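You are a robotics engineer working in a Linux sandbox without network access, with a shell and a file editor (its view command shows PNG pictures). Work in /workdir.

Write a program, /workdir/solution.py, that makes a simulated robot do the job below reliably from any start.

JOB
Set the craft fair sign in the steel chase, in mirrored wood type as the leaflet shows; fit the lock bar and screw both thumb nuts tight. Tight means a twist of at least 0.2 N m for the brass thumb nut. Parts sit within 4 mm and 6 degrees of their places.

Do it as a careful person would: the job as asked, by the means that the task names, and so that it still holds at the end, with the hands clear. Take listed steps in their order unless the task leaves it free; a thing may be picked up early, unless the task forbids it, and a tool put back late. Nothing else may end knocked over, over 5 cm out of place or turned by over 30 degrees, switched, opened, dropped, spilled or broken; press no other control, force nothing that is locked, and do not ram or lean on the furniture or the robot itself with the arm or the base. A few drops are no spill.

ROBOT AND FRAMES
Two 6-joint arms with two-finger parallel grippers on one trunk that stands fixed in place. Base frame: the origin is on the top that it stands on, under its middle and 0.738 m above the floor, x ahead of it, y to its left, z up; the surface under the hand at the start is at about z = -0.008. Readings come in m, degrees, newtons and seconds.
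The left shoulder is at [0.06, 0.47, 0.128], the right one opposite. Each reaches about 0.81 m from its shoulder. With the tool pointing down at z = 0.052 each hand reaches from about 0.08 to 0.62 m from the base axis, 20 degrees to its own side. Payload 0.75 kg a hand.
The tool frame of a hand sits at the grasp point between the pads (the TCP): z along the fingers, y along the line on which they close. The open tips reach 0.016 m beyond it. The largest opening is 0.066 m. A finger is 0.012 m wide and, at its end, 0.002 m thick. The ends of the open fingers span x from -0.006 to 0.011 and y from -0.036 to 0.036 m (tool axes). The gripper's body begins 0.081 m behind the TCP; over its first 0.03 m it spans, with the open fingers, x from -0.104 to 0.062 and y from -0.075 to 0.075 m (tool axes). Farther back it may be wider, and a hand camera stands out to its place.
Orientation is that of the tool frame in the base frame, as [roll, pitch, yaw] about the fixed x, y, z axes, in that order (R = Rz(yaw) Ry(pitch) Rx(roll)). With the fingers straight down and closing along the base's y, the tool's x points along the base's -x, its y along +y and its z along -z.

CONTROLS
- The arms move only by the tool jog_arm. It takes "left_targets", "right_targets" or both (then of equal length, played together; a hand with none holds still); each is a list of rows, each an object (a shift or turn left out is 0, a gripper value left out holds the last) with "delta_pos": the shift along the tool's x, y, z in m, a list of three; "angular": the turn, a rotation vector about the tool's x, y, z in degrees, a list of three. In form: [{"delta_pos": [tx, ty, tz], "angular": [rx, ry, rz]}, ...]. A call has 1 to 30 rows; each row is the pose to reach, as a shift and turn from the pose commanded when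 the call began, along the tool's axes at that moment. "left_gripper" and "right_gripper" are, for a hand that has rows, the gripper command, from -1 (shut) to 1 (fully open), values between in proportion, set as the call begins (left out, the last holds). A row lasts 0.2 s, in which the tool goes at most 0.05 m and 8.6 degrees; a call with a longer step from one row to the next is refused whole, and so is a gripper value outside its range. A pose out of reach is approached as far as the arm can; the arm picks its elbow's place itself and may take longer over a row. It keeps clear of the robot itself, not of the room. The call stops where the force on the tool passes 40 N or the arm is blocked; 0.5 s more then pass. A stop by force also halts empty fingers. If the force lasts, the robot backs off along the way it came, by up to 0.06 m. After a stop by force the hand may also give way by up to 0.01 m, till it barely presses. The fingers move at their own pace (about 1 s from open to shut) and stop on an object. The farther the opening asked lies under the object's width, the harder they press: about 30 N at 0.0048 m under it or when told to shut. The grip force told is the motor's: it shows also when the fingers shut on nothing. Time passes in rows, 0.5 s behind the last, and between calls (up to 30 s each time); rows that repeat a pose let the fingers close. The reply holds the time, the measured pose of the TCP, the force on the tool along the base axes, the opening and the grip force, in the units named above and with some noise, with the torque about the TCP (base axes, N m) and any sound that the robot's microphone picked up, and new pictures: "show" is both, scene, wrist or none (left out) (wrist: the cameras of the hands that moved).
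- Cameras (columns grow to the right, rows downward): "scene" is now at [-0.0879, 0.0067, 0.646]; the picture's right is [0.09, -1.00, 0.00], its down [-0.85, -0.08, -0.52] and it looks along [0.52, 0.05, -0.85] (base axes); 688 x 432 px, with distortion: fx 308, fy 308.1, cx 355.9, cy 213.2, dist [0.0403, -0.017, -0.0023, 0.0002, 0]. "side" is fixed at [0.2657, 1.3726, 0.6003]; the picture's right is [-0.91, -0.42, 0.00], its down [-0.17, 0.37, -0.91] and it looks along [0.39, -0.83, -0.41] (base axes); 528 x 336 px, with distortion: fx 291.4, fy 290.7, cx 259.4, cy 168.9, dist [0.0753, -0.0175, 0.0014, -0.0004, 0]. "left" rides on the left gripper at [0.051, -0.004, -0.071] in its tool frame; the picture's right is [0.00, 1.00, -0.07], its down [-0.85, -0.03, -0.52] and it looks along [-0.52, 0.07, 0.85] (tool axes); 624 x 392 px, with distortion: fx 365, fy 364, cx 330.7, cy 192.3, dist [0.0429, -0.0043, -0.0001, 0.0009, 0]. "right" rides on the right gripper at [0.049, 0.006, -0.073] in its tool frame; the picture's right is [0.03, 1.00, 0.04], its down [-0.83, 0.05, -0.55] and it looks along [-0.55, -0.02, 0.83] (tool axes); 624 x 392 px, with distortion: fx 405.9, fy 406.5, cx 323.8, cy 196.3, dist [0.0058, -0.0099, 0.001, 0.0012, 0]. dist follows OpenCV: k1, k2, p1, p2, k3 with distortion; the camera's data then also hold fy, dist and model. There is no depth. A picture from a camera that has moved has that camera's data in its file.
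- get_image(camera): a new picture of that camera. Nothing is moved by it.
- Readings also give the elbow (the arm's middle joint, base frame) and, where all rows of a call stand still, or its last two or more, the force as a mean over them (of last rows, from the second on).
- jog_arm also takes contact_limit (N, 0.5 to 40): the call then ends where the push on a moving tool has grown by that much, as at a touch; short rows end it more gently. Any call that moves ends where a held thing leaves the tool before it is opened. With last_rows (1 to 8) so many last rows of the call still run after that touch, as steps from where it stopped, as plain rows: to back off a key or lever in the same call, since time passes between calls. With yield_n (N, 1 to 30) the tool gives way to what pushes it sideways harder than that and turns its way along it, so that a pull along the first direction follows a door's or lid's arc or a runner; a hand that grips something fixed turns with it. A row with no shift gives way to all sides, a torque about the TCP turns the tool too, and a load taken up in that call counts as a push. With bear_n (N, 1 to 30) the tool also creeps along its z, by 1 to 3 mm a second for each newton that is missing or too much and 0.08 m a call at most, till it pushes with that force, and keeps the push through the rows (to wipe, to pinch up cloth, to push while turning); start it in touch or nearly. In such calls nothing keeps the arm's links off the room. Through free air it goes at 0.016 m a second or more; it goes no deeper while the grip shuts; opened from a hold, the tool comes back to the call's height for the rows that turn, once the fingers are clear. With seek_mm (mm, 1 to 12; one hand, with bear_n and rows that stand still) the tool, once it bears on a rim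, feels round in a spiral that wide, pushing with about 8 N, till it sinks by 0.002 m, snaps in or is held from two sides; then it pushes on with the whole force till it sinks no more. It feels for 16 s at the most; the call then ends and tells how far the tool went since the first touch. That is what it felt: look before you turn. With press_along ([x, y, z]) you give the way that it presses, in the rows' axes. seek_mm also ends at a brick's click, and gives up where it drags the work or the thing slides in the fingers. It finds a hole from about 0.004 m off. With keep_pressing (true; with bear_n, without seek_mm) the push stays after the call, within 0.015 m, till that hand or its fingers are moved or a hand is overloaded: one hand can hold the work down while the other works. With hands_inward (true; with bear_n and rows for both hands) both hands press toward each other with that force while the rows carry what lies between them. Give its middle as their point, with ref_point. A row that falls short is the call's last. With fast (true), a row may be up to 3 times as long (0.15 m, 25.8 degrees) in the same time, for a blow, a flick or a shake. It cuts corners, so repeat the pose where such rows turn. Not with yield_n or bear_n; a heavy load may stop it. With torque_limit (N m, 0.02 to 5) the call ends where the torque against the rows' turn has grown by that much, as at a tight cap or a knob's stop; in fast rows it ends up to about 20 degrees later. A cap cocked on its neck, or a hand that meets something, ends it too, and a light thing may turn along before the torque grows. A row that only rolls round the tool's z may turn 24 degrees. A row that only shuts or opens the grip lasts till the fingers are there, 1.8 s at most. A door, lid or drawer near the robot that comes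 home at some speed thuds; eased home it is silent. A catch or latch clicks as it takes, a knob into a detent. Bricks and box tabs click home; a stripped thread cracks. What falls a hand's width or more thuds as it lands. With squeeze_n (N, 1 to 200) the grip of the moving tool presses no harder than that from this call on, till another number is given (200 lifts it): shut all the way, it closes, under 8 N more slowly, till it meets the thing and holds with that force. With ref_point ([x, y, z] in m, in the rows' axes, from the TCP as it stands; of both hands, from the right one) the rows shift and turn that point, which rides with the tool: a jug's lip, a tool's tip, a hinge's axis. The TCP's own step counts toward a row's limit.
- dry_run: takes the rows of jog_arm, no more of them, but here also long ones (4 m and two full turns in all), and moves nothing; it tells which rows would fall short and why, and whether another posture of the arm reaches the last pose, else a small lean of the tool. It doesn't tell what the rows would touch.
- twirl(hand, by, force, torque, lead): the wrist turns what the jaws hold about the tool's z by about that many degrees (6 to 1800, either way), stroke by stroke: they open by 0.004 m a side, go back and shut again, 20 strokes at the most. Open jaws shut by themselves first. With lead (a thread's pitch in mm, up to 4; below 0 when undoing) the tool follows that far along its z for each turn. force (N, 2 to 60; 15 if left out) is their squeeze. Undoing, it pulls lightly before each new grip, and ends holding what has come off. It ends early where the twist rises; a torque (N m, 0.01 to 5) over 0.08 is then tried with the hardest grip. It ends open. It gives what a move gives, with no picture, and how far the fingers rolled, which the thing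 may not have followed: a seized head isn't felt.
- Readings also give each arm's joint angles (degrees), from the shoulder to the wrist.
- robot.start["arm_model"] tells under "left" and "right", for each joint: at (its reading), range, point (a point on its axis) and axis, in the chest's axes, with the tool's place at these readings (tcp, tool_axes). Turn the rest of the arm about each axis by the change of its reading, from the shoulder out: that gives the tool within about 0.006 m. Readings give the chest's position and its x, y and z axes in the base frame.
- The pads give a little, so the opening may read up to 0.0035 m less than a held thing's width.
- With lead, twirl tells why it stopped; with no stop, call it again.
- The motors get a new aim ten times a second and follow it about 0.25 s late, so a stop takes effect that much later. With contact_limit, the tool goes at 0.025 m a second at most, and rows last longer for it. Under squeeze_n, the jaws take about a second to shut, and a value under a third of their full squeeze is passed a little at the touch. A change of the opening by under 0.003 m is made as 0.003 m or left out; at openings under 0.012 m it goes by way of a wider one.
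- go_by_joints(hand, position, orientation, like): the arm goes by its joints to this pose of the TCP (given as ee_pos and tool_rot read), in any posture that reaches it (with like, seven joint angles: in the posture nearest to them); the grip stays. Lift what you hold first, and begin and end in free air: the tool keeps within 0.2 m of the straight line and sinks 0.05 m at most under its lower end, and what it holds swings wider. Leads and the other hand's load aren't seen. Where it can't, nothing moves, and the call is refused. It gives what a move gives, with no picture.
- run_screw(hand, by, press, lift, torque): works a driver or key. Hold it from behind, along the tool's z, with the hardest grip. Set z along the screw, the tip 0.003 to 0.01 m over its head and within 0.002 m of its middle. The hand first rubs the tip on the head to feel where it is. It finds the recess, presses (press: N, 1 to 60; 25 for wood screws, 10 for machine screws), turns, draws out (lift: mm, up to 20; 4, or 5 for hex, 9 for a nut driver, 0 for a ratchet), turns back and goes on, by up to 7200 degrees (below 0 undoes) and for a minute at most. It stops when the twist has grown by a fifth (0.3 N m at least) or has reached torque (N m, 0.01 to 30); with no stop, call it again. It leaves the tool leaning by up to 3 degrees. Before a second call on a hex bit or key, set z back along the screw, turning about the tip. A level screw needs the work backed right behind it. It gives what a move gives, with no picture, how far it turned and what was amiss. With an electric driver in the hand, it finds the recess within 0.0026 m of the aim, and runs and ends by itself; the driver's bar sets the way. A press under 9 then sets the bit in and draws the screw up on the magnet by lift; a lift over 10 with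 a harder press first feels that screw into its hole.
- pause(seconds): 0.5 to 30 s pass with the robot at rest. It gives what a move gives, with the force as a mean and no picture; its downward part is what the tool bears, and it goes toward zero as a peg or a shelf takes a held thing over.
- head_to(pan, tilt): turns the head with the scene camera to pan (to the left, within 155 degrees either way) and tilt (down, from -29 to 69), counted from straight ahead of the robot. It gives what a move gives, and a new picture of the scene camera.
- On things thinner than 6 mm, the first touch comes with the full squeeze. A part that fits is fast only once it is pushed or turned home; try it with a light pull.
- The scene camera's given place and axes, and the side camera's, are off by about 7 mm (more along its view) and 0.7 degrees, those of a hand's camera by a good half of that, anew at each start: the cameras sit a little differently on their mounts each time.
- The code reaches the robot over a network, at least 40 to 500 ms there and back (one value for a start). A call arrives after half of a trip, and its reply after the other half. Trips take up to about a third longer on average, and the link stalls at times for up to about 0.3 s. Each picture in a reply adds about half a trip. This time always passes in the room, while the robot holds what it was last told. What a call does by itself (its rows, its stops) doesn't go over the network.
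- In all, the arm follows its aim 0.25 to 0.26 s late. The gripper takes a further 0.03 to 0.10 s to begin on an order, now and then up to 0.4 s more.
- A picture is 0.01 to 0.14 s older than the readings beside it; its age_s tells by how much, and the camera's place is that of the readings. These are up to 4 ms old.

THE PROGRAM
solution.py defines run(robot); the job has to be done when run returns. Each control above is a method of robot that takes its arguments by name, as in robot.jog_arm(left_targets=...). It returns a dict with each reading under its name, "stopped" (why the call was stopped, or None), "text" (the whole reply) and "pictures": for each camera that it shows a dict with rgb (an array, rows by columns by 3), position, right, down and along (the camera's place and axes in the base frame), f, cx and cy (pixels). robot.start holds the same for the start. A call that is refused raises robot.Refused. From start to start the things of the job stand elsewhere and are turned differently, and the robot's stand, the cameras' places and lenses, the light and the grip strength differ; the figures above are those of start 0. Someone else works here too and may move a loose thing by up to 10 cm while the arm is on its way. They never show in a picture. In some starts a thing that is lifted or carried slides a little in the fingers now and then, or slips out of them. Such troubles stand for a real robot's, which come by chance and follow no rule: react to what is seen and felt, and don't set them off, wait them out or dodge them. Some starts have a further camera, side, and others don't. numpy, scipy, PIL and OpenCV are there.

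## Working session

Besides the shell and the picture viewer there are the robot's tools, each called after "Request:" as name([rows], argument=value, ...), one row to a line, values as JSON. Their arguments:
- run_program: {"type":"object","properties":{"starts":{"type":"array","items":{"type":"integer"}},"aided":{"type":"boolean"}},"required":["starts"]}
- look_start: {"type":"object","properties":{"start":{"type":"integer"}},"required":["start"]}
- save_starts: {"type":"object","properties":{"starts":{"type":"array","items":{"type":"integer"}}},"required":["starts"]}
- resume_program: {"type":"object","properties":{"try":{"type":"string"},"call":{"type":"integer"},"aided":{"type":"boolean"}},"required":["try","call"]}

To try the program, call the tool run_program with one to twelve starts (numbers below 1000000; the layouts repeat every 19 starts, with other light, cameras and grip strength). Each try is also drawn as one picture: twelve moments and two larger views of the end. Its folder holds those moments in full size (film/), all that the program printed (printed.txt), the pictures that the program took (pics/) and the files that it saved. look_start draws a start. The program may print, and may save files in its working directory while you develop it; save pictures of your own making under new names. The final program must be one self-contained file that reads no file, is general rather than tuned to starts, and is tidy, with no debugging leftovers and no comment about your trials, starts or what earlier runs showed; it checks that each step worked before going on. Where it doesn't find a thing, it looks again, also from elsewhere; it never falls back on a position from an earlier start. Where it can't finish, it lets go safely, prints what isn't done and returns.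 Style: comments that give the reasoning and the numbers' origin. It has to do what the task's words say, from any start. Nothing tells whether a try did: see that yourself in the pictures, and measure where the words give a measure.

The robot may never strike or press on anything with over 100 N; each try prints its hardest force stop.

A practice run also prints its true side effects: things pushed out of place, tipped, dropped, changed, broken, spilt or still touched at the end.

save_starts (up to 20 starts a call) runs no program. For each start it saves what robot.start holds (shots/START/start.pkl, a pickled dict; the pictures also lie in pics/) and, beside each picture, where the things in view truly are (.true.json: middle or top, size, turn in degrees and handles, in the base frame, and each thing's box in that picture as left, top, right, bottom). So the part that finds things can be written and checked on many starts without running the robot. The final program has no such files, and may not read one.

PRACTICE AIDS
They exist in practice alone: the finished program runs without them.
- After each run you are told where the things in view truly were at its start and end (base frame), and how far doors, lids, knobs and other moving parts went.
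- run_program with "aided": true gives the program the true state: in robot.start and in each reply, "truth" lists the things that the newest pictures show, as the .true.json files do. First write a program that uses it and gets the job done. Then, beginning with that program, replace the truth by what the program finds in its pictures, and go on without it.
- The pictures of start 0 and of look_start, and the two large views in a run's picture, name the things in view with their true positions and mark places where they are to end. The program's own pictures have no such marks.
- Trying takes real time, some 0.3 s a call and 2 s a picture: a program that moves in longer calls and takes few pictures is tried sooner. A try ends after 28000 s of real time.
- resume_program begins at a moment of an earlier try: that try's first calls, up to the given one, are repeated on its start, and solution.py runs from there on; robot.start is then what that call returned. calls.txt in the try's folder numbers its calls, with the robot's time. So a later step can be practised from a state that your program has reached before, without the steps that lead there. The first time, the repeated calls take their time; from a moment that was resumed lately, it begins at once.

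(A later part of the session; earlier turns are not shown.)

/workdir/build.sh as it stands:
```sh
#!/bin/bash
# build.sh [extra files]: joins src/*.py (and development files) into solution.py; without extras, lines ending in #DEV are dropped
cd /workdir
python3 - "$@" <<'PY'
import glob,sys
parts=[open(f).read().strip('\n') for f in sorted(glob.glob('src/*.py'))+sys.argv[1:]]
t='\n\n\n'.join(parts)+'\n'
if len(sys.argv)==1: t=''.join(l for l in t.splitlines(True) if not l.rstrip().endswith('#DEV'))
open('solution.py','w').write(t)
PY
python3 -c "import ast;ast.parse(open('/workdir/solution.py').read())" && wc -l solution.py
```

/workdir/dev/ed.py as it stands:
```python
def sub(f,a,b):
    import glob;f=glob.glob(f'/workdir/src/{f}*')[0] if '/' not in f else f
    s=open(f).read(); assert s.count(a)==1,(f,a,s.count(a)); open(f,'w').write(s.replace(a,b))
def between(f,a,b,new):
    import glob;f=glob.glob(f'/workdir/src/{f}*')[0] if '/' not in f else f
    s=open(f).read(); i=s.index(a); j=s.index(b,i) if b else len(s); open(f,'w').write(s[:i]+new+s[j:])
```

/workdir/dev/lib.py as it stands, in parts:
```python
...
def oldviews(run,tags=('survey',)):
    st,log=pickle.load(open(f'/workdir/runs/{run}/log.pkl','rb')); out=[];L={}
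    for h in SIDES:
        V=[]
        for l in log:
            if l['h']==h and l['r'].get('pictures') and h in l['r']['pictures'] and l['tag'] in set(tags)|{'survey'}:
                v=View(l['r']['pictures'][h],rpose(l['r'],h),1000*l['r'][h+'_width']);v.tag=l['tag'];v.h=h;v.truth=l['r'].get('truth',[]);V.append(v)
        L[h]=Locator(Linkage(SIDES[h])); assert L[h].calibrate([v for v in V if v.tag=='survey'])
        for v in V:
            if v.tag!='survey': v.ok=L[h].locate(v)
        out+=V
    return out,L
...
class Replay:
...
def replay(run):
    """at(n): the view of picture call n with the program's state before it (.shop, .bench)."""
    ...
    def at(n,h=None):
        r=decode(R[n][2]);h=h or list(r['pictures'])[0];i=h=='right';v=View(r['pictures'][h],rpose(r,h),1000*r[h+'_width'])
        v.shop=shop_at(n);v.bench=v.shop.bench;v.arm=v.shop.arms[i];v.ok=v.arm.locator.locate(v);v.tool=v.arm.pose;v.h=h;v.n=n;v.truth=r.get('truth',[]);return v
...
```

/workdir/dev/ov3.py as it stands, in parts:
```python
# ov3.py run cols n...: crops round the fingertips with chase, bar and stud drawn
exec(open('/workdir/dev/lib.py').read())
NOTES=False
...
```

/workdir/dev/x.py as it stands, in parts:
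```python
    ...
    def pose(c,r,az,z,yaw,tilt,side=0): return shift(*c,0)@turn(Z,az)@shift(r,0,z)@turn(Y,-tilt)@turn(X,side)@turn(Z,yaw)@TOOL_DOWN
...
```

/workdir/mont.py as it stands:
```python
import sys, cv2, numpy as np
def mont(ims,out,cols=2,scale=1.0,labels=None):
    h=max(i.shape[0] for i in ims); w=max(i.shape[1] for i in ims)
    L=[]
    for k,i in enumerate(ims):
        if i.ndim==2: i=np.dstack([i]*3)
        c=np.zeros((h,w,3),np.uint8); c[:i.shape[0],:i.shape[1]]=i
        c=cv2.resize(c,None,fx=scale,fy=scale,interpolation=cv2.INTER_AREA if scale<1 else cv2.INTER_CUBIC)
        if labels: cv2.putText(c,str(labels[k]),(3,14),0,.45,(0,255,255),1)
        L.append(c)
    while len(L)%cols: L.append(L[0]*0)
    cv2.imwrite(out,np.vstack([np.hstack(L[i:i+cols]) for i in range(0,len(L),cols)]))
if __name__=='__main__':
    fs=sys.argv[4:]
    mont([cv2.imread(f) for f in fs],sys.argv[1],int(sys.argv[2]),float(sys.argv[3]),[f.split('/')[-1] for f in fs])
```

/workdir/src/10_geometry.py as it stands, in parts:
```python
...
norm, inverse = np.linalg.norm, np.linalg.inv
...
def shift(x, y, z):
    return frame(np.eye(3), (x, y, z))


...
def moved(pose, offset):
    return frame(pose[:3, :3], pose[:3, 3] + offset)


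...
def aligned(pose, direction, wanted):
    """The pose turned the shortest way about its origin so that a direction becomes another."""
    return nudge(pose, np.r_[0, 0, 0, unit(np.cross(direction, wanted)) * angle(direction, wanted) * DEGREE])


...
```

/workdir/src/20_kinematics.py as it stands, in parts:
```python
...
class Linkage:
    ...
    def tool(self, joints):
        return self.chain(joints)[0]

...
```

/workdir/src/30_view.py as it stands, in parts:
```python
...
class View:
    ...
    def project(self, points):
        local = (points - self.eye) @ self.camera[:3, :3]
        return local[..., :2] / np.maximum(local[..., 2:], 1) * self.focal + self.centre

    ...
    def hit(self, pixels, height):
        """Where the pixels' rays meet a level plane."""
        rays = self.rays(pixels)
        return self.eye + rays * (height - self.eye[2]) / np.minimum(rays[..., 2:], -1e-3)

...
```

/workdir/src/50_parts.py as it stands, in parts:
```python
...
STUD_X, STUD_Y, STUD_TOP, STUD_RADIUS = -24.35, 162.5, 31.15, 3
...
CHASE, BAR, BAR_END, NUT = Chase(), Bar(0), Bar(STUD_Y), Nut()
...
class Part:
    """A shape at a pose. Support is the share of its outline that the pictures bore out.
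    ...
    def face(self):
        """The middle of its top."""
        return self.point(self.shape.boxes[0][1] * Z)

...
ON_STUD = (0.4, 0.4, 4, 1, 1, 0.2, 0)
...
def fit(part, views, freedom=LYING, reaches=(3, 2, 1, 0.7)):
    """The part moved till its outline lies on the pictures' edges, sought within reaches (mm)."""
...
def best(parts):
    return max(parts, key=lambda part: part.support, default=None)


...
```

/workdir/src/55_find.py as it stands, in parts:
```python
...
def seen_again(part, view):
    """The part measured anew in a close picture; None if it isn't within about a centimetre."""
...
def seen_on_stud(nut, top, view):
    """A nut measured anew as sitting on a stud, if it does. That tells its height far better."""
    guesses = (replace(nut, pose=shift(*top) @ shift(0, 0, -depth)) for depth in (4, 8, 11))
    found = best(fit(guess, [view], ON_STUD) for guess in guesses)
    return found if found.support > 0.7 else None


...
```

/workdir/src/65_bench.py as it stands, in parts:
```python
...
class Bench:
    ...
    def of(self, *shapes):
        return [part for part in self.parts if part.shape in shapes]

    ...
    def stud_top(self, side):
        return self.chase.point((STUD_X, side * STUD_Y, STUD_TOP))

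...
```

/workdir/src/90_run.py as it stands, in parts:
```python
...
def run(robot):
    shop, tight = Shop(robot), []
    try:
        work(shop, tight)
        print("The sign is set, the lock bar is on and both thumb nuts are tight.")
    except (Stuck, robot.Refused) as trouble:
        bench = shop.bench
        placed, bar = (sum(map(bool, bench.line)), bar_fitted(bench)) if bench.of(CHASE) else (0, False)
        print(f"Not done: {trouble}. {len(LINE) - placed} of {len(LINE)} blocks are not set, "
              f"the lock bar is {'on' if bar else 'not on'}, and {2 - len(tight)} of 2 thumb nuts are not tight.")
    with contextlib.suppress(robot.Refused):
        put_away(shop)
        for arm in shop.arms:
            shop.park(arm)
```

View /workdir/v/a.png

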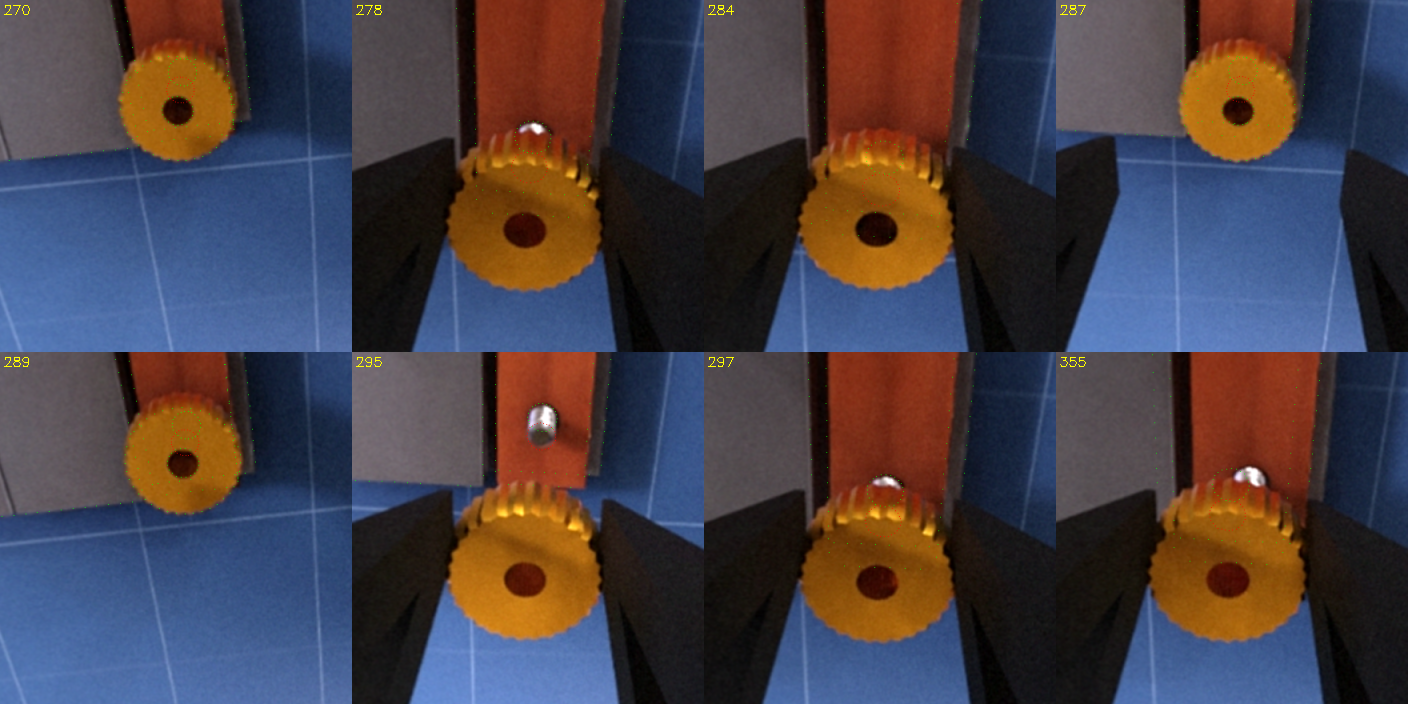

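```bash
cd /workdir && cat > dev/t_onstud.py <<'EOF'
exec(open('/workdir/dev/lib.py').read())
NOTES=False
F={'old':(0.4,0.4,4,1,1,0.2,0),'sc':(0.4,0.4,4,1,1,0.2,.04),'tight':(0.05,0.05,4,.3,.3,0.2,.04),'fix':(0,0,4,0,0,0,.04)}
E={k:[] for k in F}
for d in sorted(glob.glob('runs/02[2-9]*/notes.txt')):
    d=d[5:-10];at=replay(d)
    bt=[t for _,_,r in at.R if isinstance(r,dict) for t in r.get('truth') or [] if 'chase' in t['name']]
    if not bt or len(at.R)<300: continue
    z0=1000*bt[0]['centre'][2];o=[]
    for n in at.calls[-60:]:
        tr=at.R[n][2].get('truth',[]);nuts=[t for t in tr if 'nut' in t['name'] and 10<1000*t['centre'][2]-z0<21.5]
        if not nuts: continue
        h=list(at.R[n][2]['pictures'])[0];r=at.R[n][2]
        if r[h+'_width']<.03: continue
        t=min(nuts,key=lambda t:norm(np.array(t['centre'])-r[h+'_ee_pos']))
        if norm(np.array(t['centre'])-r[h+'_ee_pos'])>.075: continue
        v=at(n);b=at.shop(n,n+1).bench;top=min((b.stud_top(s) for s in(1,-1)),key=lambda p:norm(p-v.tool[:3,3]))
        tz=1000*t['centre'][2]-z0+b.scale*(STUD_TOP/2-7.5);far=v.tool[2,3]>65
        for k,f in F.items():
            g=best(fit(Part(NUT,shift(*top)@shift(0,0,-dd),b.scale),[v],f) for dd in (4,8,11));E[k].append((far,g.face[2]-15*b.scale-tz,g.support,g.scale/b.scale))
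        if far: o.append('%d:'%n+'/'.join('%.1f'%E[k][-1][1] for k in F)+'(%.2f)'%g.support)
    print(d,*o[:5])
for k in F:
    e=np.array(E[k])
    for far in (0,1):
        x=e[e[:,0]==far];print(k,far,len(x),'dz',np.percentile(x[:,1],[0,5,50,95,100]).round(1),'sup',np.percentile(x[:,2],[0,5,50]),'scale',np.percentile(x[:,3],[0,50,100]))
EOF
python3 dev/t_onstud.py
```

```text
022_start10
022_start12 402:0.2/-0.3/0.0/0.1(0.81) 404:-0.0/-0.5/-0.0/-0.0(0.83) 505:0.0/-0.6/-0.1/-0.2(0.88) 509:-0.4/-0.7/-0.3/-0.3(0.83)
022_start14 379:0.4/0.1/0.3/0.3(0.83) 381:0.0/-0.5/-0.1/-0.1(0.58) 471:0.5/0.3/0.2/0.2(0.90) 474:-0.0/-0.8/-0.4/-0.4(0.83)
022_start15
022_start16 333:0.2/0.5/0.4/0.4(0.83) 335:0.1/0.1/-0.1/-0.1(0.66) 427:0.8/0.5/0.8/0.8(0.86) 431:0.7/1.2/1.2/1.2(0.51)
022_start7 334:1.3/0.7/1.0/1.0(0.79) 336:1.4/0.7/1.0/1.0(0.81) 488:1.7/1.3/1.6/1.7(0.89) 492:1.5/0.8/1.2/1.2(0.55)
023_start1
023_start10 391:0.6/0.6/0.5/0.5(0.85) 393:0.0/0.3/0.2/0.1(0.79) 498:0.8/0.4/0.6/0.6(0.96) 501:0.5/-0.4/0.1/0.1(0.90) 568:6.7/6.6/7.1/7.1(0.23)
023_start11 317:0.4/-0.4/0.0/0.0(0.89) 319:0.3/-0.3/0.1/0.1(0.78) 416:0.4/-0.2/-0.0/-0.0(0.83) 420:-0.2/-0.9/-0.6/-0.6(0.95)
023_start15 356:-0.6/-0.4/-0.1/-0.1(0.75) 358:-0.5/-0.5/-0.7/-0.7(0.59) 445:-0.3/0.2/0.1/0.1(0.90) 448:-0.1/-0.7/-0.2/-0.2(0.79)
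023_start3
023_start5 299:0.7/0.2/0.7/0.7(0.80) 303:0.5/-0.3/0.2/0.2(0.82) 394:0.7/1.2/1.2/1.2(0.92) 396:0.4/0.6/1.1/1.1(0.90)
023_start8 385:0.9/0.3/0.7/0.7(0.82) 387:0.7/-0.2/0.4/0.4(0.84) 510:0.6/1.2/1.3/1.3(0.80) 513:0.1/0.7/0.6/0.6(0.30)
023_start9 330:0.9/0.0/0.4/0.4(0.77) 332:0.7/0.2/0.4/0.4(0.92) 493:0.6/0.5/0.4/0.4(0.87) 497:0.2/-0.7/-0.2/-0.2(0.82)
026_start0 299:0.9/0.4/0.6/0.6(0.75) 301:0.7/0.6/0.5/0.5(0.82) 420:0.8/0.2/0.7/0.7(0.82) 424:0.4/-0.4/0.0/0.0(0.90)
026_start1 269:0.6/0.3/0.3/0.3(0.77) 271:0.4/-0.1/0.3/0.3(0.78) 376:0.2/-0.4/-0.5/-0.5(0.75) 380:-0.1/-0.7/-0.3/-0.3(0.79)
026_start13 266:0.4/-0.3/-0.1/-0.1(0.68) 268:0.3/-0.6/-0.1/-0.1(0.79) 364:0.2/-0.0/-0.0/-0.0(0.82) 369:-0.1/-1.1/-0.5/-0.5(0.86)
026_start17 254:-1.1/-2.8/-2.5/-2.4(0.87) 256:-0.8/-2.2/-2.0/-2.0(0.71) 391:-0.1/-0.6/-0.1/-0.1(0.84) 395:-0.5/-0.9/-0.7/-0.7(0.91)
026_start18 284:1.0/0.3/0.7/0.7(0.77) 286:1.0/-0.0/0.5/0.5(0.84) 410:0.7/0.7/0.7/0.7(0.83) 414:0.4/-0.3/-0.1/-0.1(0.89)
026_start3 296:1.0/0.4/0.7/0.7(0.69) 298:1.1/0.8/0.6/0.5(0.72) 432:1.3/0.9/1.1/1.1(0.90) 436:0.8/0.3/0.4/0.5(0.81)
026_start4 469:-0.0/-1.1/-0.5/-0.5(0.70) 471:0.0/-0.7/-0.4/-0.4(0.70) 522:-0.0/-0.3/-0.3/-0.3(0.73) 524:0.0/-0.4/-0.4/-0.3(0.69) 668:-0.4/-0.4/-0.3/-0.3(0.92)
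old 0 330 dz [-1.4 -0.8 -0.1  0.8  5.1] sup [0.22 0.81 0.88] scale [1. 1. 1.]
old 1 71 dz [-1.1 -0.5  0.4  1.3  6.7] sup [0.21 0.74 0.88] scale [1. 1. 1.]
sc 0 330 dz [-1.5 -0.8 -0.1  0.9  5.2] sup [0.23 0.81 0.88] scale [0.98 1.   1.02]
sc 1 71 dz [-2.8 -1.  -0.   1.2  6.6] sup [0.26 0.75 0.89] scale [0.98 1.01 1.03]
tight 0 330 dz [-1.4 -0.8 -0.   1.   5.1] sup [0.23 0.55 0.85] scale [0.97 1.   1.02]
tight 1 71 dz [-2.5 -0.7  0.2  1.2  7.1] sup [0.23 0.6  0.85] scale [0.97 1.   1.02]
fix 0 330 dz [-1.4 -0.8 -0.   1.   5.1] sup [0.21 0.48 0.82] scale [0.98 1.   1.02]
fix 1 71 dz [-2.4 -0.7  0.1  1.2  7.1] sup [0.23 0.53 0.82] scale [0.97 1.   1.02]
```

```bash
cd /workdir && cat > dev/t_heldnut.py <<'EOF'
exec(open('/workdir/dev/lib.py').read())
import re
NOTES=False;A=[]
for d in sorted(glob.glob('runs/02[1-9]*/notes.txt')+glob.glob('runs/03*/notes.txt')):
    L=open(d).read().split('\n');d=d[5:-10];at=None;cur=None
    for i,l in enumerate(L):
        if ' move ' in l: cur=dict(move=l) if 'thumb nut' in l and 'True' in l else None
        if not cur: continue
        if '  shut' in l: cur['shut']=int(l.split()[0]);cur['pecks']=0
        if 'on stud' in l:
            cur['pecks']+=1
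            if float(l.split()[-1].strip('[]') or l.split()[-2])<-2.3 and 'held' in L[i+1]:
                at=at or replay(d);n=int(L[i+1].split()[0]);v=at(n);b=at.shop(n,n+1).bench;s0=at.shop(cur['shut']);arm=s0.arms[v.h=='right']
                nut=min(s0.bench.of(NUT),key=lambda p:norm(p.middle-arm.pose[:3,3]))
                if nut.pose[2,3]>3: continue
                grip=inverse(arm.pose)@nut.pose;g=replace(nut,pose=v.tool@grip);top=min((b.stud_top(s) for s in(1,-1)),key=lambda p:norm(p-v.tool[:3,3]))
                a=seen_again(g,v);c=fit(replace(a,pose=moved(a.pose,v.hit(v.project(a.face),g.face[2])-a.face)),[v],(4,4,.01,2,2,1,.1))
                R=aligned(v.tool,v.tool[:3,2],-Z)[:3,:3];f=lambda p:(p.pose[:3,3]-top)@R
                A.append(np.r_[f(a),f(c),c.scale/b.scale,a.lean,c.lean]);print(d,n,cur['pecks'],A[-1])
A=np.array(A);print(A.mean(0),'\n',A.std(0))
EOF
python3 dev/t_heldnut.py
```

```text
021_start2 328 1 [ 0.36 -0.07  3.5   0.17 -0.07  3.91  1.    0.39  0.43]
021_start2 435 1 [0.08 0.24 3.82 0.53 0.29 3.1  0.99 0.66 0.66]
021_start4 279 3 [ 0.25  0.03  3.65 -0.09  0.01  4.34  1.01  0.7   0.86]
021_start5 324 1 [ 0.16 -0.03  4.41  0.04 -0.04  4.65  1.    0.27  0.31]
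021_start5 415 1 [-0.07  0.14  4.41 -0.26  0.17  4.79  1.    0.53  0.54]
021_start6 303 1 [ 0.16 -0.12  3.42 -0.06 -0.06  3.94  1.01  0.26  0.34]
021_start6 405 1 [ 0.56 -0.08  2.75  0.42 -0.08  3.03  1.    0.99  1.02]
022_start12 399 2 [-0.45 -0.03  4.51 -1.54  0.03  6.28  1.02  1.4   1.17]
022_start12 502 1 [0.48 0.03 4.75 0.42 0.06 4.88 1.   0.51 0.65]
022_start14 376 1 [-0.81  0.27  2.57 -0.95  0.29  2.73  1.    0.31  0.19]
022_start14 468 1 [ 0.25  0.06  4.07 -0.25  0.14  4.83  1.01  0.94  1.02]
022_start16 330 1 [-0.47  0.03  3.94 -0.27 -0.01  3.47  0.99  0.22  0.19]
022_start16 424 1 [-0.29  0.07  5.63 -0.04  0.1   5.22  1.    0.32  0.45]
022_start7 331 1 [-0.12  0.24  3.47  0.15  0.29  2.98  0.99  0.14  0.26]
022_start7 485 10 [-0.19 -0.16  3.43 -0.55 -0.14  4.16  1.01  0.58  0.82]
023_start10 388 1 [-0.18  0.31  3.69  0.02  0.28  3.29  1.    0.26  0.22]
023_start10 495 1 [ 0.04 -0.04  4.93  0.18 -0.07  4.79  1.    0.28  0.47]
023_start11 314 1 [-0.17  0.26  4.43 -0.14  0.26  4.36  1.    1.05  1.05]
023_start11 413 1 [-0.64 -0.07  4.78 -0.52 -0.06  4.63  1.    0.56  0.55]
023_start15 353 1 [0.36 0.01 4.35 0.35 0.01 4.33 1.   0.59 0.64]
023_start15 442 1 [-0.04  0.03  5.85 -0.13  0.04  6.12  1.    0.29  0.43]
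023_start5 296 1 [ 0.09 -0.09  4.44 -0.68 -0.12  5.8   1.02  0.16  0.22]
023_start5 391 1 [-0.49  0.01  4.73 -1.37  0.11  6.52  1.02  0.16  0.16]
023_start8 382 1 [0.71 0.14 2.82 0.14 0.18 3.83 1.01 1.11 1.28]
023_start8 507 1 [-0.16  0.21  3.22 -0.32  0.21  3.61  1.    0.45  0.53]
023_start9 327 3 [ 1.69 -0.26  2.85 -0.03 -0.03  6.28  1.03  2.46  2.17]
023_start9 490 1 [ 0.06 -0.1   4.55  1.12 -0.1   2.63  0.98  0.34  0.42]
026_start0 296 1 [-0.46  0.41  5.06 -0.09  0.39  4.41  0.99  0.47  0.53]
026_start0 417 1 [-0.12  0.19  5.36 -0.27  0.18  5.57  1.    0.24  0.18]
026_start1 266 1 [-0.24 -0.04  5.05 -0.6   0.01  5.62  1.01  0.56  0.54]
026_start1 373 1 [-0.27  0.57  4.2   0.11  0.67  3.69  1.    0.42  0.51]
026_start13 263 1 [ 0.   -0.16  4.23  0.02 -0.18  4.13  1.    0.05  0.15]
026_start13 361 1 [ 0.54 -0.09  3.52  0.    0.01  4.37  1.01  0.89  0.97]
026_start17 251 1 [ 0.43  0.03  4.7   0.7  -0.01  4.11  0.99  0.12  0.09]
026_start17 388 1 [-0.11  0.17  4.68 -0.05  0.21  4.55  1.    0.19  0.26]
026_start18 281 1 [ 0.2  -0.01  3.54  0.25 -0.01  3.39  1.    0.34  0.33]
026_start18 407 1 [-0.02  0.03  3.52 -0.27 -0.03  4.02  1.01  0.38  0.22]
026_start3 293 1 [-0.1  -0.37  4.98  0.35 -0.34  4.22  0.99  0.77  0.79]
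026_start3 429 1 [-0.13 -0.42  4.19  0.05 -0.4   3.87  1.    0.9   0.97]
026_start4 265 1 [ 0.45 -0.06  3.32  0.57 -0.04  3.23  1.    1.06  1.24]
026_start4 466 1 [-0.07  0.04  3.86  0.02  0.07  3.79  1.    0.39  0.52]
026_start4 665 1 [-0.17 -0.19  3.79 -0.43 -0.18  4.28  1.01  0.32  0.32]
[ 0.03  0.03  4.12 -0.08  0.05  4.33  1.    0.55  0.59] 
 [0.42 0.19 0.77 0.49 0.19 0.97 0.01 0.43 0.41]
```

```bash
cd /workdir && cat > /tmp/e.py <<'EOF'
exec(open('/workdir/dev/ed.py').read())
sub('55','''    found = best(fit(guess, [view], ON_STUD) for guess in guesses)
    return found if found.support > 0.7 else None''','''    found = best(fit(guess, [view], ON_STUD) for guess in guesses)
    return found if found.support > 0.55 else None''')
EOF
python3 /tmp/e.py; ./build.sh dev/rec.py; rm -rf runs/02[4-6]_*/pics
```

```text
2594 solution.py
```

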